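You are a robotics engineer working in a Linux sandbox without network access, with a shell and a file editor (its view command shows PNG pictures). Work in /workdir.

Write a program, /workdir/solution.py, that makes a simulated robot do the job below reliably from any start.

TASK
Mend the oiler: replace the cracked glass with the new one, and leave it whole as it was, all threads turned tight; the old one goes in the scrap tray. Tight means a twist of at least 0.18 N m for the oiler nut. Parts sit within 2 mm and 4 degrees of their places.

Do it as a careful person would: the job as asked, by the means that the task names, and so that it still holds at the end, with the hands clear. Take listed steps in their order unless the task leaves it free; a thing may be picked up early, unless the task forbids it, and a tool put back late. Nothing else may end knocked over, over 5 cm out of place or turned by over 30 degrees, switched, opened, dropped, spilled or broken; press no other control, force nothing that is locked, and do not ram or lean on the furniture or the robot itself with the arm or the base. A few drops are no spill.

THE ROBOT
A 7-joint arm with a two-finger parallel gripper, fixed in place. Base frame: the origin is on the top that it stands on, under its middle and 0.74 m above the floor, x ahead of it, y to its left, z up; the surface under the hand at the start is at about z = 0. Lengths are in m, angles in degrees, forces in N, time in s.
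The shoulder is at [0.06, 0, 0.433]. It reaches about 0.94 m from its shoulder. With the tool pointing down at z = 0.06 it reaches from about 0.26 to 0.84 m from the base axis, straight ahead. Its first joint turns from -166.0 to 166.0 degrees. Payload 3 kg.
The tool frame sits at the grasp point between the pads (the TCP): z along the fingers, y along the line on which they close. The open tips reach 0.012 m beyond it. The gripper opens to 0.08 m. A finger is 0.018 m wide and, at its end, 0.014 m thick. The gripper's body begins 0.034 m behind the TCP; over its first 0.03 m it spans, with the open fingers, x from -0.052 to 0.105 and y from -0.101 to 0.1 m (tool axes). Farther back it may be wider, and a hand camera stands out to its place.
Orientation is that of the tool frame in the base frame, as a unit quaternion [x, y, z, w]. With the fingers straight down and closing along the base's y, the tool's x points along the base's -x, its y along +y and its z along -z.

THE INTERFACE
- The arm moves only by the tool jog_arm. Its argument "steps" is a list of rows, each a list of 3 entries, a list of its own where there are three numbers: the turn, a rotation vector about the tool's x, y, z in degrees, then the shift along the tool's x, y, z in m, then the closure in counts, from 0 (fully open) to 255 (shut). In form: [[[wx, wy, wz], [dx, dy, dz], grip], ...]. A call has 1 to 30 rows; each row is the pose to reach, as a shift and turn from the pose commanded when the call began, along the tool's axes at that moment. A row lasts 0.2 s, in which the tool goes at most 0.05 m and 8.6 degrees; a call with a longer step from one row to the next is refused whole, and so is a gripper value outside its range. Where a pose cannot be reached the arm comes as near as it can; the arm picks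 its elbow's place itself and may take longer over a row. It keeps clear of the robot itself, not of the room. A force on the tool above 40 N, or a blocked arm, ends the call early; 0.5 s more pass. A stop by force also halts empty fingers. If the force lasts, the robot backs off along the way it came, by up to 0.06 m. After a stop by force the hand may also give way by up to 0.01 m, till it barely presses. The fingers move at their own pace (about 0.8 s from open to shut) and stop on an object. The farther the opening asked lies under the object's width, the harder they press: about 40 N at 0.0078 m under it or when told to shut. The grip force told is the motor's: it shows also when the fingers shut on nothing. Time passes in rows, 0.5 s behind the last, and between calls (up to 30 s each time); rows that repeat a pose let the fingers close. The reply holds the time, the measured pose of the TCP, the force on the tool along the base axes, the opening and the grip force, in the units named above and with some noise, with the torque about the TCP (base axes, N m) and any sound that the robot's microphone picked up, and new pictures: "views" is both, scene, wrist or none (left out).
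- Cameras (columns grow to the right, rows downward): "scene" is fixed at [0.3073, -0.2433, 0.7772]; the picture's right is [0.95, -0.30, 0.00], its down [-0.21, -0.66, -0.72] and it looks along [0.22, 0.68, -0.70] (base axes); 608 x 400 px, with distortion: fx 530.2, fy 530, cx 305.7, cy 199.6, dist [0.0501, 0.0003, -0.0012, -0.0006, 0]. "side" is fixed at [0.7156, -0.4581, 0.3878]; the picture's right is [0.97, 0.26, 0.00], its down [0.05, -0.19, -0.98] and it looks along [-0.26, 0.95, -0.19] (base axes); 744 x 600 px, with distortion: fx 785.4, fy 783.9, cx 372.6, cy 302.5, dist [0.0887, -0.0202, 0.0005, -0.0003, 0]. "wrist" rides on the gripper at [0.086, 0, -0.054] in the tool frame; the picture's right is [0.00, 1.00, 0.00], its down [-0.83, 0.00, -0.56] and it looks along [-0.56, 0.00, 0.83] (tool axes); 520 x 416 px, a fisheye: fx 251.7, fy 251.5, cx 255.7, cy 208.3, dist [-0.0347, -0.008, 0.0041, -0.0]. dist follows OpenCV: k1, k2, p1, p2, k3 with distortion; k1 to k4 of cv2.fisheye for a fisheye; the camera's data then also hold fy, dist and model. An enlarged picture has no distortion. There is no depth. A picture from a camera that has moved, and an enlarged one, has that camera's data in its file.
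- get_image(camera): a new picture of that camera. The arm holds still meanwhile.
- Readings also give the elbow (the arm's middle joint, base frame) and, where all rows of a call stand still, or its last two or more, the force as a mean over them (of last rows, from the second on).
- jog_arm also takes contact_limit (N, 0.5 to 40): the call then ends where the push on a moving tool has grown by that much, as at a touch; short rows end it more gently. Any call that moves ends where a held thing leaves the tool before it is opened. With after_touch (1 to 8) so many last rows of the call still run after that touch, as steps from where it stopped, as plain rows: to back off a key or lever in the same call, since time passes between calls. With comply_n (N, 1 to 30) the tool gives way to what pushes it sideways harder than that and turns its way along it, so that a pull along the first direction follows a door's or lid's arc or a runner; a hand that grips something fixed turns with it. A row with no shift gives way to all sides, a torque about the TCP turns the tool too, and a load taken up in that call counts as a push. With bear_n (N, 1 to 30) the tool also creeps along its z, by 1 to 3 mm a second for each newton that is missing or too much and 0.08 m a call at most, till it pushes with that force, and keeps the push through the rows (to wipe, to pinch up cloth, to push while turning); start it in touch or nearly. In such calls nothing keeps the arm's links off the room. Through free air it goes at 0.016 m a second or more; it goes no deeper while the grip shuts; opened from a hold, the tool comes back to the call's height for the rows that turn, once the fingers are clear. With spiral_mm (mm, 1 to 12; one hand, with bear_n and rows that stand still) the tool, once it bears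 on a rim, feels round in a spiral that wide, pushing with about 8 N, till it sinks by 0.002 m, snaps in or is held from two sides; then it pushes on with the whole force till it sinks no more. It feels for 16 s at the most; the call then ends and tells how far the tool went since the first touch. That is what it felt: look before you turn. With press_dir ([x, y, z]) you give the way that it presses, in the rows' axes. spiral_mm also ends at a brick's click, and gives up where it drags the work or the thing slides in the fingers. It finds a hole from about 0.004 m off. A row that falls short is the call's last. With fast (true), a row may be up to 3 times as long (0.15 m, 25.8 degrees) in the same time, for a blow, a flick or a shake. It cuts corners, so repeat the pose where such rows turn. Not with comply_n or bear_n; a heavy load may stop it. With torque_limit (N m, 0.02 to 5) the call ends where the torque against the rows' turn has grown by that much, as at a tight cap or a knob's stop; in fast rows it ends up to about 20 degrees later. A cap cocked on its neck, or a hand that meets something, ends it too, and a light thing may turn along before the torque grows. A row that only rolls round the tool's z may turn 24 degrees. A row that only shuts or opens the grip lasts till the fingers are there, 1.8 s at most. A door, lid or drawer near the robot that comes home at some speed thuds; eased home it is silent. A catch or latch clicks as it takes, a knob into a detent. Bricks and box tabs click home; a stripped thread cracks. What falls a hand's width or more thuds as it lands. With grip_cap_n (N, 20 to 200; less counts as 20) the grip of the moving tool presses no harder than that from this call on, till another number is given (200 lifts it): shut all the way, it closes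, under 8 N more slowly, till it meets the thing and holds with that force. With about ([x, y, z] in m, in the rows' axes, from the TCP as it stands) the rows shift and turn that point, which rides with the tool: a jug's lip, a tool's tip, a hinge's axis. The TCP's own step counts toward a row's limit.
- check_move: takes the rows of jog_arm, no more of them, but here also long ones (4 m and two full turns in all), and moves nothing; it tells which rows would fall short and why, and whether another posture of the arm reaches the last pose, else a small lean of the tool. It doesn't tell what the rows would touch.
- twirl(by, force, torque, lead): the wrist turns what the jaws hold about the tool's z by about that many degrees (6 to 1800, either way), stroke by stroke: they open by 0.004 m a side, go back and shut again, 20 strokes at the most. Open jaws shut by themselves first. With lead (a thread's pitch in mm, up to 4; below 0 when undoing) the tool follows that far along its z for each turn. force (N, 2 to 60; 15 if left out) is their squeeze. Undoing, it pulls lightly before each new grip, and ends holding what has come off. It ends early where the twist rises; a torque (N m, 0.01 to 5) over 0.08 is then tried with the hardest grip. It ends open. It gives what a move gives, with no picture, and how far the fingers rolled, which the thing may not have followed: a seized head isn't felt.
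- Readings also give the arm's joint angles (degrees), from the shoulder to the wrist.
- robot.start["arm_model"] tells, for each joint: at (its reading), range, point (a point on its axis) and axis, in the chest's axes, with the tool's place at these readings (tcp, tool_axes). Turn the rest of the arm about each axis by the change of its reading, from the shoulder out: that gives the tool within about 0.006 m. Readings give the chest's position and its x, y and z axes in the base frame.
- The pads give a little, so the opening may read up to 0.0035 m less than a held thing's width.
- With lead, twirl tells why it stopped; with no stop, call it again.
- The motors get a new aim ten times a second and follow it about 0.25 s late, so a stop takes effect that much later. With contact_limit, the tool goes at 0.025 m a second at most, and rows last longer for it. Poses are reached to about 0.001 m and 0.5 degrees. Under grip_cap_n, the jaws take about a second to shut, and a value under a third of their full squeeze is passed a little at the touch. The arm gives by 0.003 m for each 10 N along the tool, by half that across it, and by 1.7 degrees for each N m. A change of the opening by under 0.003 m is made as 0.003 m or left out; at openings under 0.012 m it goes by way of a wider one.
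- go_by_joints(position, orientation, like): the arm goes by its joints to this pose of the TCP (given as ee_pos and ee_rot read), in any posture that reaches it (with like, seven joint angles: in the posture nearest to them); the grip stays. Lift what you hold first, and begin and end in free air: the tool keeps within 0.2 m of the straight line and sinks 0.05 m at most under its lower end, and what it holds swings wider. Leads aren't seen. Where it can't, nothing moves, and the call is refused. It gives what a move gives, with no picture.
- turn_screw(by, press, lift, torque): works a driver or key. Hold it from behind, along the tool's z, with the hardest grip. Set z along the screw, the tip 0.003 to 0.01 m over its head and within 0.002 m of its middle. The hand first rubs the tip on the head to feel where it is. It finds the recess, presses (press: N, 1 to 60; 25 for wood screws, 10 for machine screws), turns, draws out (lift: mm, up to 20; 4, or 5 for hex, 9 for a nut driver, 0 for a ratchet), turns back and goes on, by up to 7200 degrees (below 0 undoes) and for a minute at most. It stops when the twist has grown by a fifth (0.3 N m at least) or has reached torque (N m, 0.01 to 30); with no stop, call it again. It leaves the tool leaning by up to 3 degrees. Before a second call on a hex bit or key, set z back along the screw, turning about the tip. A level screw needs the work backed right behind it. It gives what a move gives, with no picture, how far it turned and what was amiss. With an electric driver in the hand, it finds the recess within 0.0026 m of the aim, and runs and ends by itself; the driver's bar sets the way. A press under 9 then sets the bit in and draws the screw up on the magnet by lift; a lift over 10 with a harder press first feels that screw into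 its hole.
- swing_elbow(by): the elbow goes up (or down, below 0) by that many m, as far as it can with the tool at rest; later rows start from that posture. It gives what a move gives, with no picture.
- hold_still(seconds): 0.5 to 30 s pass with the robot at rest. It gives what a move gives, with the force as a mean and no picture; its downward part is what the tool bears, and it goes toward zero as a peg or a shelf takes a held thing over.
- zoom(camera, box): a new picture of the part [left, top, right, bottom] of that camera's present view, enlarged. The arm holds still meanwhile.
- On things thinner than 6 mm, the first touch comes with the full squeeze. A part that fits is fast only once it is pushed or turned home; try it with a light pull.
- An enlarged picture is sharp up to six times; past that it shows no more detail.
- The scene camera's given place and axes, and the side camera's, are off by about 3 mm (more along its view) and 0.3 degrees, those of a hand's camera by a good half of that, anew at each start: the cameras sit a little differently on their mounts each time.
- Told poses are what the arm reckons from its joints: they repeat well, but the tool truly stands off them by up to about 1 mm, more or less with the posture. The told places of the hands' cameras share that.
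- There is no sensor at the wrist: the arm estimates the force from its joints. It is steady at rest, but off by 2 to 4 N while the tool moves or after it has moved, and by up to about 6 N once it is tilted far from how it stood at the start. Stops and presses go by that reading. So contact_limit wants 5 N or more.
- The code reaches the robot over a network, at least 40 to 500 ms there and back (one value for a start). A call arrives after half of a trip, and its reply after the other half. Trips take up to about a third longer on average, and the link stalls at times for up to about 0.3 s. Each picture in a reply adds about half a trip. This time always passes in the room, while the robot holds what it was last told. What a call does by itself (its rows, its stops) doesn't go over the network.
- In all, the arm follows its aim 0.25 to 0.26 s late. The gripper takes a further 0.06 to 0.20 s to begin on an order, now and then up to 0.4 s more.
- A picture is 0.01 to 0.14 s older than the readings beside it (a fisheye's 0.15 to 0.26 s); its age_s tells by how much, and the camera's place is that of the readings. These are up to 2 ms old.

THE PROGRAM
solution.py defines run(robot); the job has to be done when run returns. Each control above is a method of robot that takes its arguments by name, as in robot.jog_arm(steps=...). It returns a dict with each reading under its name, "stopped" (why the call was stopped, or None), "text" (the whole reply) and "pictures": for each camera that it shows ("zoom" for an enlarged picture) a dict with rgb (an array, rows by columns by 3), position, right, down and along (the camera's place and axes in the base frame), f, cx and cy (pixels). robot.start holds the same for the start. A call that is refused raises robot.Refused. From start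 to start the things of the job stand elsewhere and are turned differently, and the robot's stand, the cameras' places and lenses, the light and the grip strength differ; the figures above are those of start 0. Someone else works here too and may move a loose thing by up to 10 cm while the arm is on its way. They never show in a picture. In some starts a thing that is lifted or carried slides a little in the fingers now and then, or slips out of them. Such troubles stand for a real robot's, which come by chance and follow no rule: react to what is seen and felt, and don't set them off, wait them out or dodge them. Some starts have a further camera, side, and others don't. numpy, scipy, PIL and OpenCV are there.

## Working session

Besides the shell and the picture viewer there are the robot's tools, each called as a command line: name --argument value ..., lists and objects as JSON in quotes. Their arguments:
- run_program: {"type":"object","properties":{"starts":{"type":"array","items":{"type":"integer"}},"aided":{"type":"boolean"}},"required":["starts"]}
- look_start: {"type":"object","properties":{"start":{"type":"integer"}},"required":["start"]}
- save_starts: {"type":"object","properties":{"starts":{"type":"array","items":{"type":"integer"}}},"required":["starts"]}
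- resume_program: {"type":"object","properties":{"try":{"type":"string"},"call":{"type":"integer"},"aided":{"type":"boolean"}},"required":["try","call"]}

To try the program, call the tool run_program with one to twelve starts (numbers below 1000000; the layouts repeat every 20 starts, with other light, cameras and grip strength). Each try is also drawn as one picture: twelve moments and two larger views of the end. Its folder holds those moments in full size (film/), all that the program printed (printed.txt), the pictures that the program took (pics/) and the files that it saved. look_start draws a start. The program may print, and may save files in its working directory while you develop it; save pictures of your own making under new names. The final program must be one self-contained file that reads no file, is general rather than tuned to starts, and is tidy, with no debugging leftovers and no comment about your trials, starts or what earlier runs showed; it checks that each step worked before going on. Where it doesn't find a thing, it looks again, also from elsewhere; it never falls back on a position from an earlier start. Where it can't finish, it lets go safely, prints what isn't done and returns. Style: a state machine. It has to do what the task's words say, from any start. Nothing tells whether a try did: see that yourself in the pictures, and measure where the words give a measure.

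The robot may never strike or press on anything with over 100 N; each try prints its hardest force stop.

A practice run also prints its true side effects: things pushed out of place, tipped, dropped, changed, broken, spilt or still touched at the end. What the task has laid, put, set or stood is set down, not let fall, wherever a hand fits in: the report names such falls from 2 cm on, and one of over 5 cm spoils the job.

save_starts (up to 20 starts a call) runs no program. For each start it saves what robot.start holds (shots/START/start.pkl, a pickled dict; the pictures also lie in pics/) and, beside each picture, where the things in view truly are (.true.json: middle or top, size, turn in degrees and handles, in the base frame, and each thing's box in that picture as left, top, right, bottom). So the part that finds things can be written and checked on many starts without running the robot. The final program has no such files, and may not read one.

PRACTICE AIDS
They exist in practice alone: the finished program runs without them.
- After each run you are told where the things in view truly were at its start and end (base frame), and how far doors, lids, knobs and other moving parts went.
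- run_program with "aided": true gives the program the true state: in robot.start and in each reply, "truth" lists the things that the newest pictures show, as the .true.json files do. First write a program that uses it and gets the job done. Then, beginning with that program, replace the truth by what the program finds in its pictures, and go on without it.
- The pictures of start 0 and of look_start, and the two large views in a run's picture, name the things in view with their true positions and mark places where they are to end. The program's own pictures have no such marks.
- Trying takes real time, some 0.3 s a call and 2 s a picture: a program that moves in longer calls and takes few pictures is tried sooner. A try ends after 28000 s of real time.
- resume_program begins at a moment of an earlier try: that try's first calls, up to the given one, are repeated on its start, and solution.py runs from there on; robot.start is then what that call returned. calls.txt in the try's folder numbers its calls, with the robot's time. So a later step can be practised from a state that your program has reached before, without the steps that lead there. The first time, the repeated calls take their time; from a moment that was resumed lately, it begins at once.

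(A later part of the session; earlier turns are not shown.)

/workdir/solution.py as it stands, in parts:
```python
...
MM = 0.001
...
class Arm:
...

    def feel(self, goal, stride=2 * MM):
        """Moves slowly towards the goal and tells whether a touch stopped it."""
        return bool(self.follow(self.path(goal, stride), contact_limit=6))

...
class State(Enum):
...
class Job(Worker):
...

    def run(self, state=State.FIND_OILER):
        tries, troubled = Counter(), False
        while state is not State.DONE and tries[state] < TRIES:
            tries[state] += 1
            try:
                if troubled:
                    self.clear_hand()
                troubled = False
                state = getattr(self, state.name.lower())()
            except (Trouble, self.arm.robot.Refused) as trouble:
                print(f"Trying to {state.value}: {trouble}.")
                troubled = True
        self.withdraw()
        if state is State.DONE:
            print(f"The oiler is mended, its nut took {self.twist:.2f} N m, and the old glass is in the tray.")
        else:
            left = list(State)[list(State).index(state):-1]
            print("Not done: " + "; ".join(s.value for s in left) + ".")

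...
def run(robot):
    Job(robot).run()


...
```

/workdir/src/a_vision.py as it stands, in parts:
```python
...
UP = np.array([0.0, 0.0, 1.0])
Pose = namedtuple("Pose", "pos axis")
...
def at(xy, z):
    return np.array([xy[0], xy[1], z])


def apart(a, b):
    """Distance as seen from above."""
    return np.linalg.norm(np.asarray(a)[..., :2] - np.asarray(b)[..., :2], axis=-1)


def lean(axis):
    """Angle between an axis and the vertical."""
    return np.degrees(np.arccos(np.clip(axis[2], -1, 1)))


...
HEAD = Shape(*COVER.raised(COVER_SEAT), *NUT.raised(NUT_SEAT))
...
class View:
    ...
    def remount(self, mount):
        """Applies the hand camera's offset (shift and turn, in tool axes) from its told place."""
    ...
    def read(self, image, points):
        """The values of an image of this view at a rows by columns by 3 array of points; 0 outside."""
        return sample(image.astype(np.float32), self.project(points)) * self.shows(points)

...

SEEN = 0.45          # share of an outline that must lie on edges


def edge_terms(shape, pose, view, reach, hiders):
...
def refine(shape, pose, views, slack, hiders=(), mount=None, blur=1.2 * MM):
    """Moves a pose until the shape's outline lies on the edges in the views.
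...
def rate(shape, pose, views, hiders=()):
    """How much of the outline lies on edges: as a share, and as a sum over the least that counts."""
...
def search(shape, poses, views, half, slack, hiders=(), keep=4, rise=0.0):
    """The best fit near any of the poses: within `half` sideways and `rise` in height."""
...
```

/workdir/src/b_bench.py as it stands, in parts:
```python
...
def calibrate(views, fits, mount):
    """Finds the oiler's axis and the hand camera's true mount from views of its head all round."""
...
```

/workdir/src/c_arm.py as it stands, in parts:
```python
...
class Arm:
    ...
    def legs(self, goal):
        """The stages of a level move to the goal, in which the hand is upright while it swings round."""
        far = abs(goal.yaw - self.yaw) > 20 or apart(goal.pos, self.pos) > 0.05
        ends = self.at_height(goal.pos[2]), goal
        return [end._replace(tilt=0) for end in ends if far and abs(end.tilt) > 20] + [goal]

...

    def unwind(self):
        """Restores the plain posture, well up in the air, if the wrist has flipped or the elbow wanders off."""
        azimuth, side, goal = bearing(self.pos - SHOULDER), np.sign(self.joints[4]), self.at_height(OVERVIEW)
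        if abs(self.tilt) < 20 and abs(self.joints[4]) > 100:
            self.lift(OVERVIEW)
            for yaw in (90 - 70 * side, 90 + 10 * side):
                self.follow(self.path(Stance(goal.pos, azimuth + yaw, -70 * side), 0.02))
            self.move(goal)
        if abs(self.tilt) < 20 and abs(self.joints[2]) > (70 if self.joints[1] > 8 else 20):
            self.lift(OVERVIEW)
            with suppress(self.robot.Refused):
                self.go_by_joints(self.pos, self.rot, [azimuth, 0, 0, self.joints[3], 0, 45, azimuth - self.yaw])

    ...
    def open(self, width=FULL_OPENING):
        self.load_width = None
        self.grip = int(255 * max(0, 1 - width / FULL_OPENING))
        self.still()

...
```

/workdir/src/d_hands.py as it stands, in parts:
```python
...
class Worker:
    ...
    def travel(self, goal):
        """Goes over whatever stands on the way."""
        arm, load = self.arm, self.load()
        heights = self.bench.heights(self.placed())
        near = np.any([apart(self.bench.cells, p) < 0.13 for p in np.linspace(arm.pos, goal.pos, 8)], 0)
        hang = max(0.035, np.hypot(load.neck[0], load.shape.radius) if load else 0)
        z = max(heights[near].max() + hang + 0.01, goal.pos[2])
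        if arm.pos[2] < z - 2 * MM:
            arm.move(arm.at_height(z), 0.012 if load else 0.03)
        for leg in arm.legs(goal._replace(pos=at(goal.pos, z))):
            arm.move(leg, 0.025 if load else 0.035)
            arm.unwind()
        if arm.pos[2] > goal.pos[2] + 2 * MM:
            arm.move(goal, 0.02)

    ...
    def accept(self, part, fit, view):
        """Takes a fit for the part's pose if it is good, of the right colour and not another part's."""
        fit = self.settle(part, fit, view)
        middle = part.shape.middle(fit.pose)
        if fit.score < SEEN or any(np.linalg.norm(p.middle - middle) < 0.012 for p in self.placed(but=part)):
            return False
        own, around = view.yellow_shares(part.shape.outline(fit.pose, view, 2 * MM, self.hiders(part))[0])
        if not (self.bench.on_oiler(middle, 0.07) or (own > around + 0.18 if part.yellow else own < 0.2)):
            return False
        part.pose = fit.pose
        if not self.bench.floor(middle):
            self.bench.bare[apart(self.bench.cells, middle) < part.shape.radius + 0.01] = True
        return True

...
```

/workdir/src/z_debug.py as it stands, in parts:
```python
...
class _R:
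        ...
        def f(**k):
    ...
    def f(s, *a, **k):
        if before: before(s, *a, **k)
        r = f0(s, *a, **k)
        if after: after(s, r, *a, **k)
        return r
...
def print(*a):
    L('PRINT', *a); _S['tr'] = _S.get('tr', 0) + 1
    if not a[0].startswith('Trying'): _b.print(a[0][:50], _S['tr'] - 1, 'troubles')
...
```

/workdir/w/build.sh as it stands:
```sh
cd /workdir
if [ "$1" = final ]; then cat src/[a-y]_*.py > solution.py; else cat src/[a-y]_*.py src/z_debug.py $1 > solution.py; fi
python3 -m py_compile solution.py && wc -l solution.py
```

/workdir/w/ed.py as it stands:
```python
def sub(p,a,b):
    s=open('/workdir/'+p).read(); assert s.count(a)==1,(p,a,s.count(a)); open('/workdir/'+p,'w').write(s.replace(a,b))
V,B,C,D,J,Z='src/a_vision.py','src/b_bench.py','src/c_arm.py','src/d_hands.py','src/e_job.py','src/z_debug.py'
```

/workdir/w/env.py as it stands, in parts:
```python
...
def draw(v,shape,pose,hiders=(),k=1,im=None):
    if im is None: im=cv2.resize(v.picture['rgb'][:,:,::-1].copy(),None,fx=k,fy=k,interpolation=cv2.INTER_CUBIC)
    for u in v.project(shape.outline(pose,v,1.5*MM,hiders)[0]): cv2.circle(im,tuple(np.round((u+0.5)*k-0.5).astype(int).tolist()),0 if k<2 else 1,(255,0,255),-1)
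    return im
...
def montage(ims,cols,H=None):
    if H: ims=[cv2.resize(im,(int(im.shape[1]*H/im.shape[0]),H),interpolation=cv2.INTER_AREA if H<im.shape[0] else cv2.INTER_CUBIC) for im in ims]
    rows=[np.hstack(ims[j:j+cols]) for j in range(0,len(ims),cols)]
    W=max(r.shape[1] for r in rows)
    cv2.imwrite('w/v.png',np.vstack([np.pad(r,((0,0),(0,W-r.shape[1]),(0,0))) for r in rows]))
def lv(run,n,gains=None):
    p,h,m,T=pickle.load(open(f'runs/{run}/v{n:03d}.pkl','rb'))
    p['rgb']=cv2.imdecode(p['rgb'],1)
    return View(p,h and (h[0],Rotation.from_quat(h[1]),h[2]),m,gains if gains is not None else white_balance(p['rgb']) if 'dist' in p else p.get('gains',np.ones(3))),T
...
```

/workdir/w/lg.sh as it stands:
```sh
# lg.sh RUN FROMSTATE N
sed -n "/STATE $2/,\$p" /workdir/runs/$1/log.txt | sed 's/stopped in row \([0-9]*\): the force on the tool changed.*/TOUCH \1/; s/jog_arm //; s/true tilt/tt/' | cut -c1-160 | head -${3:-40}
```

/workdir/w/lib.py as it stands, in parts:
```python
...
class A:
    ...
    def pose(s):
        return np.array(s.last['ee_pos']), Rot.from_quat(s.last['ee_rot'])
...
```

View /workdir/runs/080_start2019/film.png

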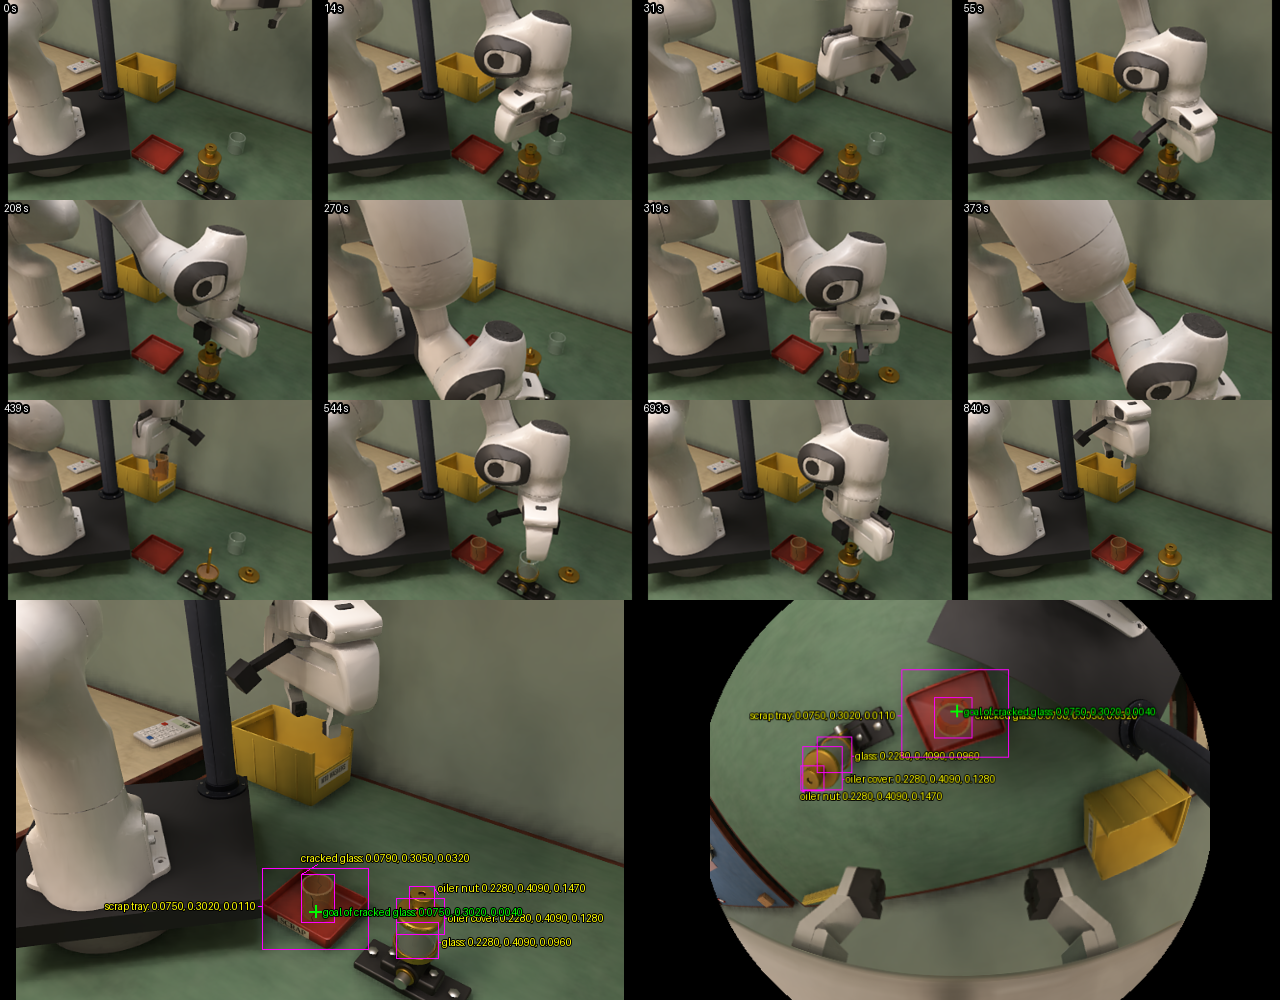

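```bash
cd /workdir && sh w/lg.sh 080_start2019 SCRAP 60 | tail -26 | grep -E "stance|check|PRINT|STATE"; sed -n '/^#16[5-9] /,/^#21[0-9] /p' runs/080_start2019/joints.txt | grep -E "\[(7|8)[0-9]\.|go_by" | cut -c1-100; head -30 runs/080_start2019/joints.txt | cut -c1-100; for d in runs/0[2-9]*start{19,39,59,79}; do [ -f $d/joints.txt ] && { echo $d; grep -E "\[(7|8)[0-9]\.[0-9] 30|go_by" $d/joints.txt | head -4 | cut -c1-100; }; done; grep -i refus runs/080_start2019/calls.txt | head -3; grep go_by runs/080_start2019/calls.txt | head -3 | cut -c1-400
```

```text
 422.0    check would fall short: row 4 (row 4: the arm would meet the robot's body; short by 0.02 m and 0.0 degrees; no clear
 422.0    check would fall short: row 3 (row 3: the arm would meet the robot's body; short by 0.022 m and 0.0 degrees; no clea
 422.0    check would fall short: row 3 (row 3: the arm would meet the robot's body; short by 0.022 m and 0.0 degrees; no clea
 422.0    check would fall short: row 7 (row 7: the arm would meet the robot's body; short by 0.007 m and 0.0 degrees; no clea
 422.0    check would fall short: row 10, 11 (row 10: the arm would meet the robot's body; short by 0.003 m and 31.0 degrees; 
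 422.0   stance [79.5 304.6 56.7] yaw 235 (104) tilt 0 open 69
 436.4 PRINT Trying to put the cracked glass in the scrap tray: the arm did not get there: stopped in row 9: the arm was blocked (arm near the robot's body); th
 438.9   stance [377.8 400.0 52.7] yaw 188 (91) tilt 0 open 69
 456.1 STATE SCRAP #187 cpu 29
 456.1   stance [378.8 400.6 52.5] yaw 181 (85) tilt 0 open 70
 472.7    check would fall short: row 4 (row 4: the arm would meet the robot's body; short by 0.019 m and 0.0 degrees; no clea
 472.7    check would fall short: row 3 (row 3: the arm would meet the robot's body; short by 0.021 m and 0.0 degrees; no clea
 472.7    check would fall short: row 3 (row 3: the arm would meet the robot's body; short by 0.021 m and 0.0 degrees; no clea
 472.7    check would fall short: row 7 (row 7: the arm would meet the robot's body; short by 0.006 m and 0.0 degrees; no clea
 472.7    check would fall short: row 10, 11 (row 10: the arm would meet the robot's body; short by 0.003 m and 31.0 degrees; 
 472.7   stance [80.4 307.2 58.5] yaw 73 (-58) tilt 5 open 70
#173 jog_arm [79.4 304.7 220.9] [-43.0, 22.9, 115.9, 170.0, -47.1, 28.9, -117.3]
#174 jog_arm [79.9 303.8 330.4] [-52.5, 48.8, 133.1, 166.6, -39.8, 58.4, -119.4]
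#175 jog_arm [80.0 304.8 175.1] [-8.4, 6.6, 84.0, 170.2, -35.5, 11.3, -125.1]
#176 jog_arm [80.3 304.5 330.7] [-50.8, 49.7, 131.6, 166.1, -41.2, 59.7, -118.6]
#207 jog_arm [80.0 307.8 220.3] [30.4, -21.9, 66.0, 166.9, 40.7, 34.5, -15.9]
#208 jog_arm [80.0 307.7 329.9] [41.0, -45.0, 48.2, 162.8, 37.0, 62.4, -16.2]
#209 go_by_joints [79.8 307.7 329.4] [84.2, -32.3, 1.7, 165.2, 2.8, 52.0, 10.7]
#210 jog_arm [80.8 307.3 148.9] [82.4, 6.8, 3.8, 167.6, 2.8, 10.7, 10.0]
#8 jog_arm [225.8 409.5 330.2] [69.5, -9.5, -1.6, 146.0, 0.0, 43.4, 44.8]
#11 jog_arm [226.2 409.8 239.8] [68.5, 2.8, -0.6, 148.6, 0.3, 28.5, 44.7]
#14 jog_arm [227.7 409.2 184.4] [67.9, 12.1, -0.2, 147.9, 0.2, 20.4, 44.6]
#17 jog_arm [227.7 410.4 190.5] [54.8, 11.4, 11.8, 148.1, -7.2, 20.9, -39.8]
#20 jog_arm [227.8 408.9 184.3] [36.9, 13.9, 27.5, 147.8, -18.2, 20.6, -122.4]
#23 jog_arm [227.5 409.2 240.3] [32.3, 3.4, 34.9, 148.5, -4.0, 28.8, -132.3]
#26 jog_arm [227.2 409.3 330.5] [34.0, -11.3, 34.1, 145.6, 9.1, 44.2, -141.9]
#27 jog_arm [264.4 427.4 329.9] [31.0, -5.2, 33.4, 140.1, 4.3, 44.1, -138.3]
#28 go_by_joints [264.0 427.3 330.2] [62.8, -4.4, 1.6, 140.1, 0.4, 44.2, -135.4]
#33 jog_arm [264.1 427.3 330.2] [62.7, -4.4, 1.7, 140.1, 0.4, 44.2, -135.4]
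#34 jog_arm [229.0 409.3 199.7] [64.5, 9.5, 2.9, 148.3, -1.2, 22.3, -44.1]
#35 jog_arm [229.0 409.4 183.6] [64.5, 12.3, 2.8, 148.0, -1.7, 19.8, -43.8]
#36 jog_arm [227.7 408.5 183.6] [64.5, 12.2, 2.8, 148.2, -1.7, 19.7, -43.7]
#39 jog_arm [228.5 409.3 153.9] [67.5, 17.5, 0.0, 147.2, -1.8, 15.2, -43.4]
#40 jog_arm [228.3 409.8 153.6] [66.4, 17.6, 1.1, 147.4, -0.7, 14.6, -44.5]
#41 jog_arm [228.1 408.8 153.5] [66.6, 17.6, 0.9, 147.3, -0.9, 15.3, -44.3]
#42 twirl [227.7 409.0 155.8] [4.9, 32.8, 53.9, 142.3, -60.0, 31.1, -193.2]
#43 jog_arm [227.7 409.0 155.8] [4.9, 32.8, 53.9, 142.3, -60.0, 31.1, -193.2]
#44 jog_arm [227.4 408.7 184.1] [-0.9, 29.0, 61.1, 144.1, -53.7, 32.7, -197.4]
#45 jog_arm [228.1 409.5 183.8] [33.6, 14.7, 30.5, 147.2, -20.7, 21.7, -29.9]
#48 jog_arm [228.6 408.7 156.5] [36.6, 19.6, 25.8, 146.3, -26.7, 17.9, -26.2]
#49 jog_arm [227.8 409.7 157.7] [37.5, 19.2, 25.3, 146.2, -27.1, 18.0, -24.8]
#50 jog_arm [228.4 408.6 156.5] [37.3, 19.4, 25.2, 146.3, -27.4, 17.8, -25.3]
#51 twirl [227.8 408.9 159.1] [-0.4, 36.5, 58.7, 142.1, -64.2, 34.3, -190.9]
#52 jog_arm [227.8 408.9 159.0] [-0.4, 36.5, 58.7, 142.1, -64.2, 34.3, -190.9]
#53 jog_arm [227.4 408.6 186.9] [-5.9, 33.3, 65.6, 143.8, -58.5, 35.8, -194.5]
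#54 jog_arm [228.6 408.9 187.1] [27.1, 15.0, 36.3, 147.2, -23.8, 22.4, -28.0]
#57 jog_arm [227.9 409.1 159.7] [31.8, 19.9, 30.3, 145.9, -31.2, 19.4, -22.3]
#58 twirl [228.4 408.8 165.7] [-2.9, 37.2, 61.5, 142.1, -63.3, 36.4, -191.1]
#60 jog_arm [227.9 408.4 196.9] [-9.1, 34.2, 69.3, 143.7, -57.4, 38.5, -194.8]
runs/034_start39
#29 go_by_joints [227.8 409.0 330.4] [66.3, -9.5, 1.3, 145.8, 0.7, 43.6, -135.8]
#114 jog_arm [77.5 304.6 222.0] [35.8, -23.6, 64.5, 169.8, 47.4, 29.7, -83.0]
#115 jog_arm [76.8 303.8 147.1] [-39.1, -12.6, 141.7, 165.8, 57.9, 8.8, -92.2]
#118 jog_arm [77.0 305.1 94.0] [-57.5, -26.1, 163.0, 155.4, 90.0, 7.1, -120.7]
runs/035_start39
#1 swing_elbow [78.6 302.8 146.5] [-41.8, -12.4, 144.5, 165.8, 61.2, 7.9, -96.0]
runs/036_start39
#1 jog_arm [78.6 301.9 330.4] [45.1, -49.5, 46.9, 166.9, 40.5, 59.1, -82.6]
#2 go_by_joints [78.8 302.2 330.1] [86.3, -37.1, 0.1, 169.5, 0.4, 47.6, -52.6]
#3 jog_arm [78.6 302.0 147.4] [85.6, 7.2, 1.4, 171.2, 2.3, 1.4, -54.0]
#4 jog_arm [78.8 301.8 61.6] [85.9, 31.3, 0.9, 163.9, 1.8, -15.5, -53.7]
runs/044_start79
#29 go_by_joints [263.9 426.0 330.5] [61.6, -4.7, 2.8, 140.5, 0.7, 43.9, -135.7]
#119 go_by_joints [228.3 409.0 329.8] [65.8, -9.3, 1.8, 145.7, 0.4, 43.8, -135.4]
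#140 jog_arm [79.6 305.9 221.4] [79.8, -13.5, 8.3, 173.0, 6.1, 20.4, -150.9]
#141 jog_arm [79.8 305.9 146.8] [79.7, 7.8, 4.0, 170.3, -8.3, 2.3, -141.0]
28 34.2 s go_by_joints
209 486.0 s go_by_joints
```

```bash
cd /workdir && python3 - <<'E'
exec(open('w/ed.py').read())
sub(C,'''    def unwind(self):
        """Restores the plain posture, well up in the air, if the wrist has flipped or the elbow wanders off."""
''','''    def unwind(self, cramped=False):
        """Restores the plain posture, well up in the air, if the wrist has flipped or the elbow wanders off.

        Close to its base the arm is cramped, and a small swing of the elbow soon grows.
        """
''')
sub(C,'''(70 if self.joints[1] > 8 else 20)''','''(20 if cramped or self.joints[1] < 8 else 70)''')
sub(D,'''        for leg in arm.legs(goal._replace(pos=at(goal.pos, z))):
''','''        if apart(goal.pos, UP) < min(0.42, apart(arm.pos, UP) - 0.04):
            arm.unwind(cramped=True)
        for leg in arm.legs(goal._replace(pos=at(goal.pos, z))):
''')
E
cat > w/cal.py <<'E'
exec(open('w/env.py').read())
def cal(r,ns):
    T=None; views=[]
    for n in ns:
        v,t=lv(r,n); v.remount(np.zeros(6)); views.append(v); T=t if 'oiler nut' in t else T
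    o=at(T['oiler nut']['centre'],0)
    fits=[search(HEAD,[Pose(o,UP)],[v],0.02,(0.01,0.003,0.2)) for v in views]
    m=np.zeros(6); p,a=calibrate(views,fits,m)
    print(r,np.array([f.score for f in fits]),np.array([rate(HEAD,Pose(p,UP),[v]).score for v in views]),(p-o)*1e3,m*1e3)
    print('   ',*[(refine(HEAD,Pose(p,UP),[v],(0.01,0.0001,0.01)).pose.pos-p)[:2]*1e3 for v in views])
    return views,p
if __name__=='__main__':
    for ns in (range(6,11),range(12,17),range(18,23)): vs,p=cal('080_start2015',ns)
    cal('040_start53',range(6,11)); cal('080_start2014',range(6,11))
    vs,p=cal('080_start2015',range(6,11))
    montage([draw(v,HEAD,Pose(p,UP)) for v in vs],3,420)
E
python3 w/cal.py
```

```text
080_start2015 [0.82 0.8  0.8  0.77 0.8 ] [0.79 0.28 0.71 0.72 0.74] [ 0.58 -0.32  0.  ] [-2.23 -3.32 -0.12 -4.26 -3.91 -2.45]
    [ 0.03 -0.11] [-1.03  0.22] [-0.17  0.06] [0.03 0.14] [ 0.04 -0.11]
080_start2015 [0.81 0.78 0.8  0.81 0.82] [0.76 0.73 0.79 0.47 0.75] [ 0.47 -0.16  0.  ] [-2.55 -2.84 -0.21 -2.05 -2.1  -0.51]
    [ 0.1  -0.03] [-0.13  0.03] [ 0.   -0.01] [-0.45  0.21] [ 0.13 -0.05]
080_start2015 [0.83 0.8  0.79 0.78 0.81] [0.8  0.8  0.75 0.74 0.77] [ 0.52 -0.19  0.  ] [-2.82 -2.91 -0.32 -3.01 -0.72  0.02]
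    [0.06 0.02] [-0.03  0.06] [-0.01 -0.12] [-0.09  0.01] [0.04 0.07]
040_start53 [0.76 0.73 0.77 0.77 0.77] [0.69 0.71 0.74 0.41 0.68] [-0.06 -0.65  0.  ] [-0.46 -2.88  0.02 -5.56  2.88 -0.38]
    [ 0.03 -0.16] [-0.01  0.08] [-0.1   0.04] [-0.3   0.61] [ 0.06 -0.08]
080_start2014 [0.8  0.83 0.79 0.81 0.79] [0.71 0.75 0.73 0.78 0.71] [ 0.51 -0.25  0.  ] [ 0.73 -0.21  1.58 -4.3   1.26  2.32]
    [ 0.15 -0.11] [-0.17  0.02] [-0.13  0.09] [-0.04  0.08] [ 0.15 -0.05]
080_start2015 [0.82 0.8  0.8  0.77 0.8 ] [0.79 0.28 0.71 0.72 0.74] [ 0.58 -0.32  0.  ] [-2.23 -3.32 -0.12 -4.26 -3.91 -2.45]
    [ 0.03 -0.11] [-1.03  0.22] [-0.17  0.06] [0.03 0.14] [ 0.04 -0.11]
```

View /workdir/w/v.png

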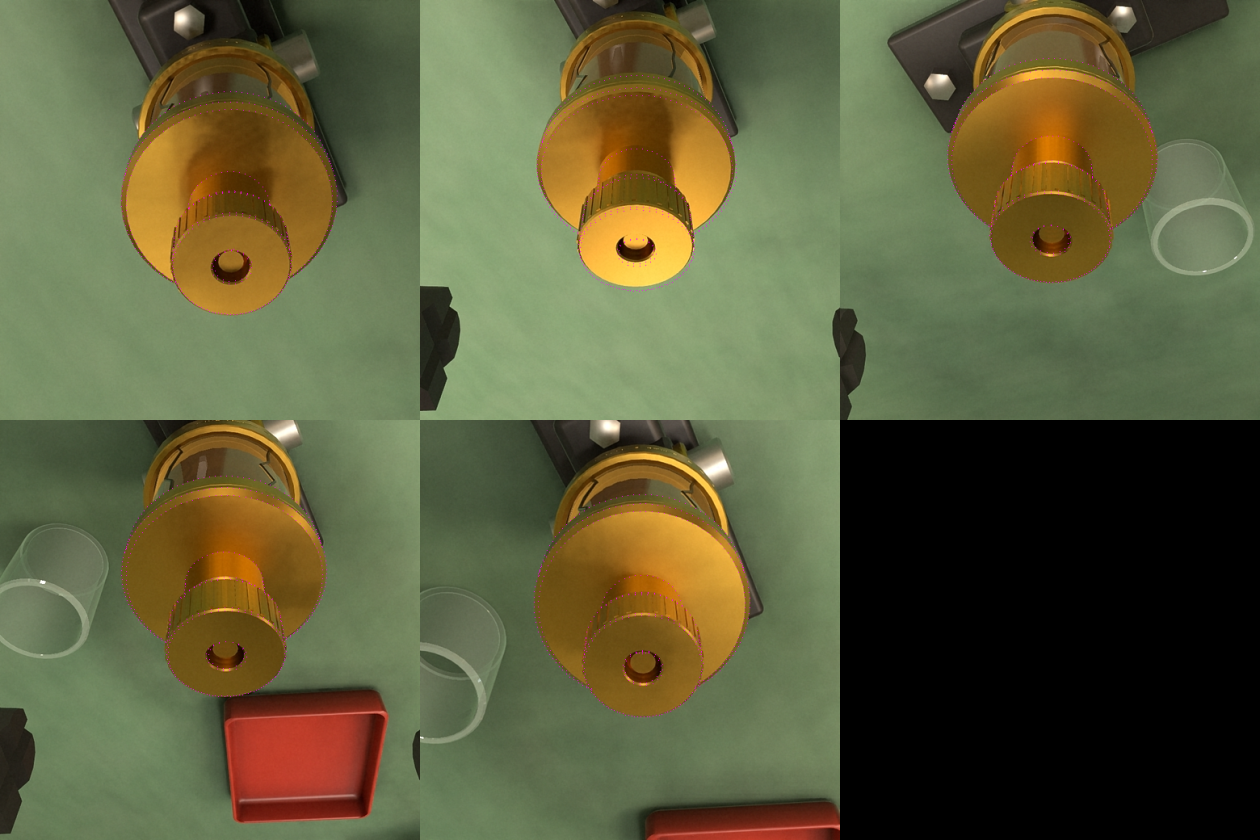

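```bash
cd /workdir && python3 - <<'E'
exec(open('w/ed.py').read())
sub(V,'''SEEN = 0.45          # share of an outline that must lie on edges
''','''SEEN = 0.45          # share of an outline that must lie on edges
SEEN_FAINTLY = 0.39  # the same for a glass on its side, whose rims hardly show
''')
sub(D,'''        if fit.score < SEEN or any(np.linalg.norm(p.middle - middle)''','''        least = SEEN_FAINTLY if part.shape.clear and lean(fit.pose.axis) > 80 else SEEN
        if fit.score < least or any(np.linalg.norm(p.middle - middle)''')
E
sh w/build.sh w/stress.py
```

```text
1643 solution.py
```

run_program --starts '[2019,2046,2042,2035,2036,2043,2041,2052,2045,2058]' --aided true

```text
start 2019: the program ran to its end; ended at 1440 s after 674 calls; force stops 0; side effects: ol nut on the floor; picture: runs/081_start2019/film.png
truly, at the start (base frame, m): glass middle [0.09, 0.553, 0.028], turned -9.0 degrees; oiler cover middle [0.228, 0.409, 0.128], turned 45.0 degrees; oiler nut middle [0.228, 0.409, 0.147], turned 45.0 degrees; cracked glass middle [0.228, 0.409, 0.096], turned 45.0 degrees; scrap tray top [0.075, 0.302, 0.004], turned 44.0 degrees
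truly, at the end (base frame, m): glass middle [0.227, 0.409, 0.096], turned -34.0 degrees; oiler cover middle [0.228, 0.409, 0.128], turned 18.0 degrees; oiler nut middle [4.77, -0.479, -0.726], turned 172.0 degrees; cracked glass middle [0.078, 0.306, 0.032], turned 86.0 degrees; scrap tray top [0.075, 0.302, 0.004], turned 44.0 degrees; scrap tray middle [0.075, 0.302, 0.011], turned 44.0 degrees
Not done: set the nut on its thread; screw the nut 17 troubles

start 2046: the program ran to its end; ended at 785 s after 321 calls; force stops 0; side effects: none; picture: runs/081_start2046/film.png
truly, at the start (base frame, m): glass middle [0.302, 0.504, 0.028], turned 34.0 degrees; oiler cover middle [0.157, 0.479, 0.128], turned 45.0 degrees; oiler nut middle [0.157, 0.479, 0.147], turned 45.0 degrees; cracked glass middle [0.157, 0.479, 0.096], turned 45.0 degrees; scrap tray top [0.104, 0.305, 0.004], turned 40.0 degrees
truly, at the end (base frame, m): glass middle [0.157, 0.48, 0.096], turned 39.0 degrees; oiler cover middle [0.156, 0.479, 0.128], turned 36.0 degrees; oiler nut middle [0.157, 0.479, 0.147], turned 128.0 degrees; cracked glass middle [0.105, 0.307, 0.032], turned 9.0 degrees; scrap tray top [0.104, 0.305, 0.004], turned 40.0 degrees; scrap tray middle [0.104, 0.305, 0.011], turned 40.0 degrees
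The oiler is mended, its nut took 0.32 N m, and th 1 troubles

start 2042: the program ran to its end; ended at 872 s after 350 calls; force stops 0; side effects: none; picture: runs/081_start2042/film.png
truly, at the start (base frame, m): glass middle [0.727, 0.184, 0.028], turned 72.0 degrees; oiler cover middle [0.55, 0.178, 0.128], turned 0.0 degrees; oiler nut middle [0.55, 0.178, 0.147], turned 0.0 degrees; cracked glass middle [0.55, 0.178, 0.096], turned 0.0 degrees; scrap tray top [0.302, 0.209, 0.004], turned 28.0 degrees; scrap tray middle [0.302, 0.209, 0.011], turned 28.0 degrees
truly, at the end (base frame, m): glass middle [0.55, 0.178, 0.096], turned 73.0 degrees; oiler cover middle [0.55, 0.179, 0.128], turned -30.0 degrees; oiler nut middle [0.55, 0.178, 0.147], turned -126.0 degrees; cracked glass middle [0.312, 0.207, 0.029], turned 169.0 degrees; scrap tray top [0.302, 0.209, 0.004], turned 28.0 degrees; scrap tray middle [0.302, 0.209, 0.011], turned 28.0 degrees
The oiler is mended, its nut took 0.29 N m, and th 2 troubles

start 2035: the program ran to its end; ended at 681 s after 272 calls; force stops 1, the hardest at 40 N; side effects: none; picture: runs/081_start2035/film.png
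truly, at the start (base frame, m): glass middle [0.522, 0.289, 0.028], turned -117.0 degrees; oiler cover middle [0.55, 0.178, 0.128], turned 0.0 degrees; oiler nut middle [0.55, 0.178, 0.147], turned 0.0 degrees; cracked glass middle [0.55, 0.178, 0.096], turned 0.0 degrees; scrap tray top [0.303, 0.225, 0.004], turned -21.0 degrees; scrap tray middle [0.303, 0.225, 0.011], turned -21.0 degrees
truly, at the end (base frame, m): glass middle [0.55, 0.178, 0.096], turned -117.0 degrees; oiler cover middle [0.551, 0.178, 0.128], turned 1.0 degrees; oiler nut middle [0.55, 0.178, 0.147], turned -156.0 degrees; cracked glass middle [0.306, 0.224, 0.032], turned 42.0 degrees; scrap tray top [0.303, 0.225, 0.004], turned -21.0 degrees; scrap tray middle [0.303, 0.225, 0.011], turned -21.0 degrees
The oiler is mended, its nut took 0.28 N m, and th 1 troubles

start 2036: the program ran to its end; ended at 837 s after 357 calls; force stops 0; side effects: none; picture: runs/081_start2036/film.png
truly, at the start (base frame, m): glass middle [0.485, 0.322, 0.028], turned -35.0 degrees; oiler cover middle [0.45, 0.178, 0.128], turned 0.0 degrees; oiler nut middle [0.45, 0.178, 0.147], turned 0.0 degrees; cracked glass middle [0.45, 0.178, 0.096], turned 0.0 degrees; scrap tray top [0.248, 0.261, 0.004], turned 12.0 degrees; scrap tray middle [0.248, 0.261, 0.011], turned 12.0 degrees
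truly, at the end (base frame, m): glass middle [0.45, 0.178, 0.096], turned -41.0 degrees; oiler cover middle [0.45, 0.178, 0.128], turned -3.0 degrees; oiler nut middle [0.45, 0.178, 0.147], turned 63.0 degrees; cracked glass middle [0.252, 0.262, 0.032], turned 5.0 degrees; scrap tray top [0.248, 0.261, 0.004], turned 12.0 degrees; scrap tray middle [0.248, 0.261, 0.011], turned 12.0 degrees
The oiler is mended, its nut took 0.26 N m, and th 3 troubles

start 2043: the program ran to its end; ended at 891 s after 360 calls; force stops 0; side effects: none; picture: runs/081_start2043/film.png
truly, at the start (base frame, m): glass middle [0.42, 0.271, 0.028], turned 115.0 degrees; oiler cover middle [0.5, 0.178, 0.128], turned 0.0 degrees; oiler nut middle [0.5, 0.178, 0.147], turned 0.0 degrees; cracked glass middle [0.5, 0.178, 0.096], turned 0.0 degrees; scrap tray top [0.345, 0.088, 0.004], turned -15.0 degrees
truly, at the end (base frame, m): glass middle [0.5, 0.178, 0.096], turned 97.0 degrees; oiler cover middle [0.501, 0.178, 0.128], turned 107.0 degrees; oiler nut middle [0.5, 0.178, 0.147], turned -54.0 degrees; cracked glass middle [0.348, 0.09, 0.032], turned -11.0 degrees; scrap tray top [0.345, 0.088, 0.004], turned -15.0 degrees; scrap tray middle [0.345, 0.088, 0.011], turned -15.0 degrees
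The oiler is mended, its nut took 0.33 N m, and th 3 troubles

start 2041: the program ran to its end; ended at 780 s after 356 calls; force stops 0; side effects: none; picture: runs/081_start2041/film.png
truly, at the start (base frame, m): glass middle [0.5, 0.297, 0.028], turned 47.0 degrees; oiler cover middle [0.409, 0.369, 0.128], turned -135.0 degrees; oiler nut middle [0.409, 0.369, 0.147], turned -135.0 degrees; cracked glass middle [0.409, 0.369, 0.096], turned -135.0 degrees; scrap tray top [0.436, 0.519, 0.004], turned -172.0 degrees
truly, at the end (base frame, m): glass middle [0.408, 0.37, 0.096], turned 50.0 degrees; oiler cover middle [0.409, 0.37, 0.128], turned -151.0 degrees; oiler nut middle [0.409, 0.369, 0.147], turned 143.0 degrees; cracked glass middle [0.438, 0.517, 0.032], turned -135.0 degrees; scrap tray top [0.436, 0.519, 0.004], turned -172.0 degrees; scrap tray middle [0.436, 0.519, 0.011], turned -172.0 degrees
The oiler is mended, its nut took 0.31 N m, and th 3 troubles

start 2052: the program ran to its end; ended at 948 s after 371 calls; force stops 0; side effects: none; picture: runs/081_start2052/film.png
truly, at the start (base frame, m): glass middle [0.33, 0.545, 0.028], turned 72.0 degrees; oiler cover middle [0.128, 0.55, 0.128], turned -90.0 degrees; oiler nut middle [0.128, 0.55, 0.147], turned -90.0 degrees; cracked glass middle [0.128, 0.55, 0.096], turned -90.0 degrees; scrap tray top [0.13, 0.783, 0.004], turned -73.0 degrees
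truly, at the end (base frame, m): glass middle [0.128, 0.55, 0.096], turned 45.0 degrees; oiler cover middle [0.128, 0.55, 0.128], turned -37.0 degrees; oiler nut middle [0.128, 0.55, 0.147], turned -12.0 degrees; cracked glass middle [0.129, 0.776, 0.032], turned 163.0 degrees; scrap tray top [0.13, 0.783, 0.004], turned -73.0 degrees; scrap tray middle [0.13, 0.783, 0.011], turned -73.0 degrees
The oiler is mended, its nut took 0.35 N m, and th 4 troubles

start 2045: the program ran to its end; ended at 751 s after 311 calls; force stops 0; side effects: none; picture: runs/081_start2045/film.png
truly, at the start (base frame, m): glass middle [0.329, 0.236, 0.028], turned 49.0 degrees; oiler cover middle [0.409, 0.369, 0.128], turned -135.0 degrees; oiler nut middle [0.409, 0.369, 0.147], turned -135.0 degrees; cracked glass middle [0.409, 0.369, 0.096], turned -135.0 degrees; scrap tray top [0.548, 0.542, 0.004], turned -100.0 degrees
truly, at the end (base frame, m): glass middle [0.409, 0.369, 0.096], turned 49.0 degrees; oiler cover middle [0.409, 0.369, 0.128], turned -151.0 degrees; oiler nut middle [0.409, 0.369, 0.147], turned -26.0 degrees; cracked glass middle [0.549, 0.541, 0.032], turned -152.0 degrees; scrap tray top [0.548, 0.542, 0.004], turned -100.0 degrees; scrap tray middle [0.548, 0.542, 0.011], turned -100.0 degrees
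The oiler is mended, its nut took 0.29 N m, and th 2 troubles

start 2058: the program ran to its end; ended at 851 s after 381 calls; force stops 0; side effects: none; picture: runs/081_start2058/film.png
truly, at the start (base frame, m): glass middle [0.411, 0.508, 0.028], turned -135.0 degrees; oiler cover middle [0.227, 0.48, 0.128], turned 45.0 degrees; oiler nut middle [0.227, 0.48, 0.147], turned 45.0 degrees; cracked glass middle [0.227, 0.48, 0.096], turned 45.0 degrees; scrap tray top [0.069, 0.471, 0.004], turned 47.0 degrees
truly, at the end (base frame, m): glass middle [0.228, 0.48, 0.096], turned -133.0 degrees; oiler cover middle [0.228, 0.48, 0.128], turned 31.0 degrees; oiler nut middle [0.227, 0.48, 0.147], turned 119.0 degrees; cracked glass middle [0.054, 0.474, 0.032], turned 142.0 degrees; scrap tray top [0.053, 0.472, 0.004], turned 53.0 degrees; scrap tray middle [0.053, 0.472, 0.011], turned 53.0 degrees
The oiler is mended, its nut took 0.27 N m, and th 5 troubles
```

```bash
cd /workdir && grep -B6 -A3 "PRINT Trying" runs/081_start2035/log.txt | cut -c1-220; head -8 runs/081_start2035/joints.txt; grep -E "DROP|PRINT" runs/081_start2019/log.txt | head -8 | cut -c1-130;  grep -E "DROP|PRINT" runs/081_start2058/log.txt | cut -c1-160; grep -c "near the robot" runs/081*/log.txt | grep -v ":0"
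```

```text
 215.8   nut yaw 9.0
 242.2    #59 twirl {'by': -1080, 'force': 40, 'lead': -1.25} [549.8 177.6 166.0] w 27.2 F [-1.4, 1.2, -2.0] g 42.5 tz -0.07  it has come off its thread and is still held
 242.2 STATE PARK_NUT #59 cpu 13
 242.2   stance [526.1 39.7 14.5] yaw 111 (61) tilt 0 open 47
 251.2   v016 tray False [310.1 224.2 4.0]
 253.7 DROP nut [526.3 39.8 34.5]
 255.1 PRINT Trying to lay the nut aside: the part has slipped out of the fingers.
 257.8 STATE PARK_NUT #69 cpu 14
 257.8  find nut [526.3 39.7 34.5]
 264.9   v017 tray True [310.3 221.6 4.0]
#8 jog_arm [546.9 180.0 330.2] [31.0, 2.9, -10.7, 131.1, 0.8, 46.2, 44.3]
#11 jog_arm [547.7 180.3 239.5] [30.0, 13.3, -9.5, 133.5, 3.8, 33.5, 42.2]
#14 jog_arm [549.4 178.2 184.7] [28.6, 20.9, -7.9, 133.0, 6.8, 26.4, 40.0]
#17 jog_arm [548.4 177.8 189.8] [12.9, 20.0, 6.6, 133.2, -5.4, 27.1, -41.6]
#20 jog_arm [549.3 177.4 184.7] [-5.4, 22.7, 23.4, 132.6, -19.1, 27.6, -122.1]
#23 jog_arm [550.1 177.6 240.4] [-8.9, 15.0, 28.0, 133.2, -12.3, 34.0, -126.7]
#26 jog_arm [549.9 178.1 330.8] [-11.0, 3.7, 31.1, 130.6, -2.9, 46.5, -133.6]
#27 jog_arm [550.7 177.7 329.4] [-11.0, 3.8, 31.0, 130.8, -2.5, 45.9, -133.0]
 321.8 DROP cracked glass [227.3 408.7 220.9]
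 324.5 PRINT Trying to put the cracked glass in the scrap tray: the part has slipped out of the fingers.
 394.3 DROP new glass [89.5 552.1 100.8]
 397.0 PRINT Trying to seat the new glass: the part has slipped out of the fingers.
 515.5 DROP nut [227.7 409.4 197.2]
 517.0 PRINT Trying to set the nut on its thread: the part has slipped out of the fingers.
 622.2 PRINT Trying to set the nut on its thread: there is no room for the hand at the nut.
 724.5 PRINT Trying to set the nut on its thread: there is no room for the hand at the nut.
 272.9 DROP nut [325.7 380.1 84.9]
 274.3 PRINT Trying to lay the nut aside: the part has slipped out of the fingers.
 307.7 DROP cover [213.2 613.0 198.9]
 309.7 PRINT Trying to lay the cover aside: the part has slipped out of the fingers.
 342.6 DROP cracked glass [115.6 481.8 220.7]
 345.6 PRINT Trying to put the cracked glass in the scrap tray: the part has slipped out of the fingers.
 379.7 PRINT Trying to put the cracked glass in the scrap tray: the part has slipped out of the fingers.
 506.0 DROP new glass [226.9 479.7 187.7]
 509.2 PRINT Trying to seat the new glass: the part has slipped out of the fingers.
 850.6 PRINT The oiler is mended, its nut took 0.27 N m, and the old glass is in the tray.
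```

```bash
cd /workdir && grep -v "contact_limit" runs/081_start2035/log.txt | grep "   #" | cut -c1-200 | tail -22; grep -i -n "stop\|force" runs/081_start2035/calls.txt | head -5; ls runs/081_start2035 | grep -v pkl
```

```text
 128.0    #41 twirl {'by': -1080, 'force': 40, 'lead': -1.25} [550.0 177.9 155.7] w 42.8 F [0.4, 0.3, -1.6] g 0.0 tz -0.1  
 206.6    #50 twirl {'by': -1080, 'force': 40, 'lead': -1.25} [550.1 177.6 160.0] w 42.2 F [0.7, 0.0, -1.6] g 0.0 tz -0.07  
 242.2    #59 twirl {'by': -1080, 'force': 40, 'lead': -1.25} [549.8 177.6 166.0] w 27.2 F [-1.4, 1.2, -2.0] g 42.5 tz -0.07  it has come off its thread and is still held
 285.5    #87 jog_arm {'grip_cap_n': 30} [550.6 178.4 138.5] w 21.6 F [-0.5, -0.1, -1.3] g 24.9 tz -0.14  
 318.6    #111 jog_arm {'grip_cap_n': 25} [550.1 177.5 120.3] w 49.2 F [-1.7, 0.7, -1.2] g 24.9 tz 0.04  
 364.2    #143 jog_arm {'grip_cap_n': 25} [522.3 289.4 52.5] w 48.8 F [0.8, 0.7, -0.7] g 24.7 tz -0.15  
 403.2    #170 jog_arm {'grip_cap_n': 30} [630.3 61.0 21.5] w 21.4 F [0.6, 0.1, -1.2] g 25.5 tz -0.08  
 441.2    #196 jog_arm {'grip_cap_n': 30} [525.6 39.5 14.3] w 27.4 F [-0.1, 0.8, -1.7] g 24.5 tz -0.01  
 536.5    #221 twirl {'by': 1080, 'force': 20, 'lead': 1.25, 'torque': 0.2} [550.0 178.3 158.6] w 43.2 F [-0.4, 0.5, -1.1] g 0.0 tz -0.07  
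 616.0    #230 twirl {'by': 1080, 'force': 20, 'lead': 1.25, 'torque': 0.2} [550.2 178.4 152.7] w 42.2 F [-0.9, 0.6, -0.6] g 0.1 tz 0.08  
 643.1    #239 twirl {'by': 1080, 'force': 20, 'lead': 1.25, 'torque': 0.2} [550.4 178.4 153.1] w 41.8 F [-0.8, -1.1, -1.6] g 0.1 tz -0.1  the twist at the wrist rose to the torque asked for
-7o -3o -8o -2o 1o -5o  658.6    #254 jog_arm {'grip_cap_n': 200} [550.5 178.5 153.1] w 27.2 F [-3.6, 2.4, -0.3] g 41.2 tz -0.01  
calls.txt
film
film.png
joints.txt
log.txt
pics
printed.txt
solution.py
```

```bash
cd /workdir && grep "contact_limit" runs/081_start2035/log.txt | cut -c9-230; grep -A3 "#254" runs/081_start2035/log.txt | cut -c1-260; cat runs/081_start2035/printed.txt
```

```text
  #86 jog_arm {'contact_limit': 6} [550.6 178.4 138.5] w 42.0 F [-0.6, -0.1, -1.2] g 0.0 tz -0.14  
  #95 jog_arm {'contact_limit': 6} [630.2 61.2 21.3] w 21.6 F [1.0, 0.4, -2.4] g 25.3 tz -0.06  stopped in row 13: the force on the tool passed its limit at 40 N (the readings are from a
  #110 jog_arm {'contact_limit': 6} [550.1 177.6 120.1] w 70.4 F [-1.6, 0.6, -1.4] g 0.0 tz 0.04  
  #127 jog_arm {'contact_limit': 6} [306.2 224.3 56.5] w 49.2 F [-0.9, 0.8, -1.5] g 24.7 tz 0.0  stopped in row 13: the force on the tool changed by as much as was asked; the commanded po
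  #142 jog_arm {'contact_limit': 6} [522.3 289.3 52.4] w 69.0 F [-0.4, 0.7, -1.8] g 0.0 tz -0.12  
  #152 jog_arm {'contact_limit': 6} [550.5 178.0 120.4] w 48.8 F [-1.7, 0.6, -0.4] g 24.7 tz 0.06  stopped in row 7: the force on the tool changed by as much as was asked; the commanded pos
  #169 jog_arm {'contact_limit': 6} [630.3 61.3 21.5] w 41.8 F [0.2, -0.2, -0.2] g 0.0 tz -0.06  
  #178 jog_arm {'contact_limit': 6} [550.6 177.9 138.6] w 21.2 F [-1.5, 0.0, -0.5] g 25.4 tz -0.08  stopped in row 22: the force on the tool changed by as much as was asked; the commanded po
  #195 jog_arm {'contact_limit': 6} [526.3 39.2 14.6] w 48.2 F [0.0, 1.1, -1.4] g 0.1 tz -0.07  
  #206 jog_arm {'contact_limit': 6} [550.3 177.2 161.0] w 27.2 F [-0.7, -0.1, -1.2] g 23.7 tz -0.05  stopped in row 7: the force on the tool changed by as much as was asked; the commanded pos
-7o -3o -8o -2o 1o -5o  658.6    #254 jog_arm {'grip_cap_n': 200} [550.5 178.5 153.1] w 27.2 F [-3.6, 2.4, -0.3] g 41.2 tz -0.01  
18 20 33  662.5 STATE INSPECT #258 cpu 42
 667.1   v042 settle nut score 0.85 ev 106 [549.8 177.7 139.1] lean 0.0 y 0.96/0.43 ERR [-0.2 -0.3 0.1] true tilt 0
 667.1   nut yaw -156.0
The oiler is mended, its nut took 0.28 N m, and th 1 troubles
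```

```bash
cd /workdir && python3 - <<'E'
exec(open('w/ed.py').read())
sub(C,'def feel(self, goal, stride=2 * MM):','def feel(self, goal, stride=1.5 * MM):')
sub(J,'''    def run(self, state=State.FIND_OILER):
        tries, troubled = Counter(), False
''','''    def run(self):
        state, tries, troubled = State.FIND_OILER, Counter(), False
''')
E
sh w/build.sh final; awk 'length>120{print FNR": "length}' solution.py; grep -n -i -E "open\(|truth|pickle|debug|trial|\bstart [0-9]" solution.py | grep -v "arm.open\|def open"; cp solution.py w/final_v2.py
```

```text
1537 solution.py
```

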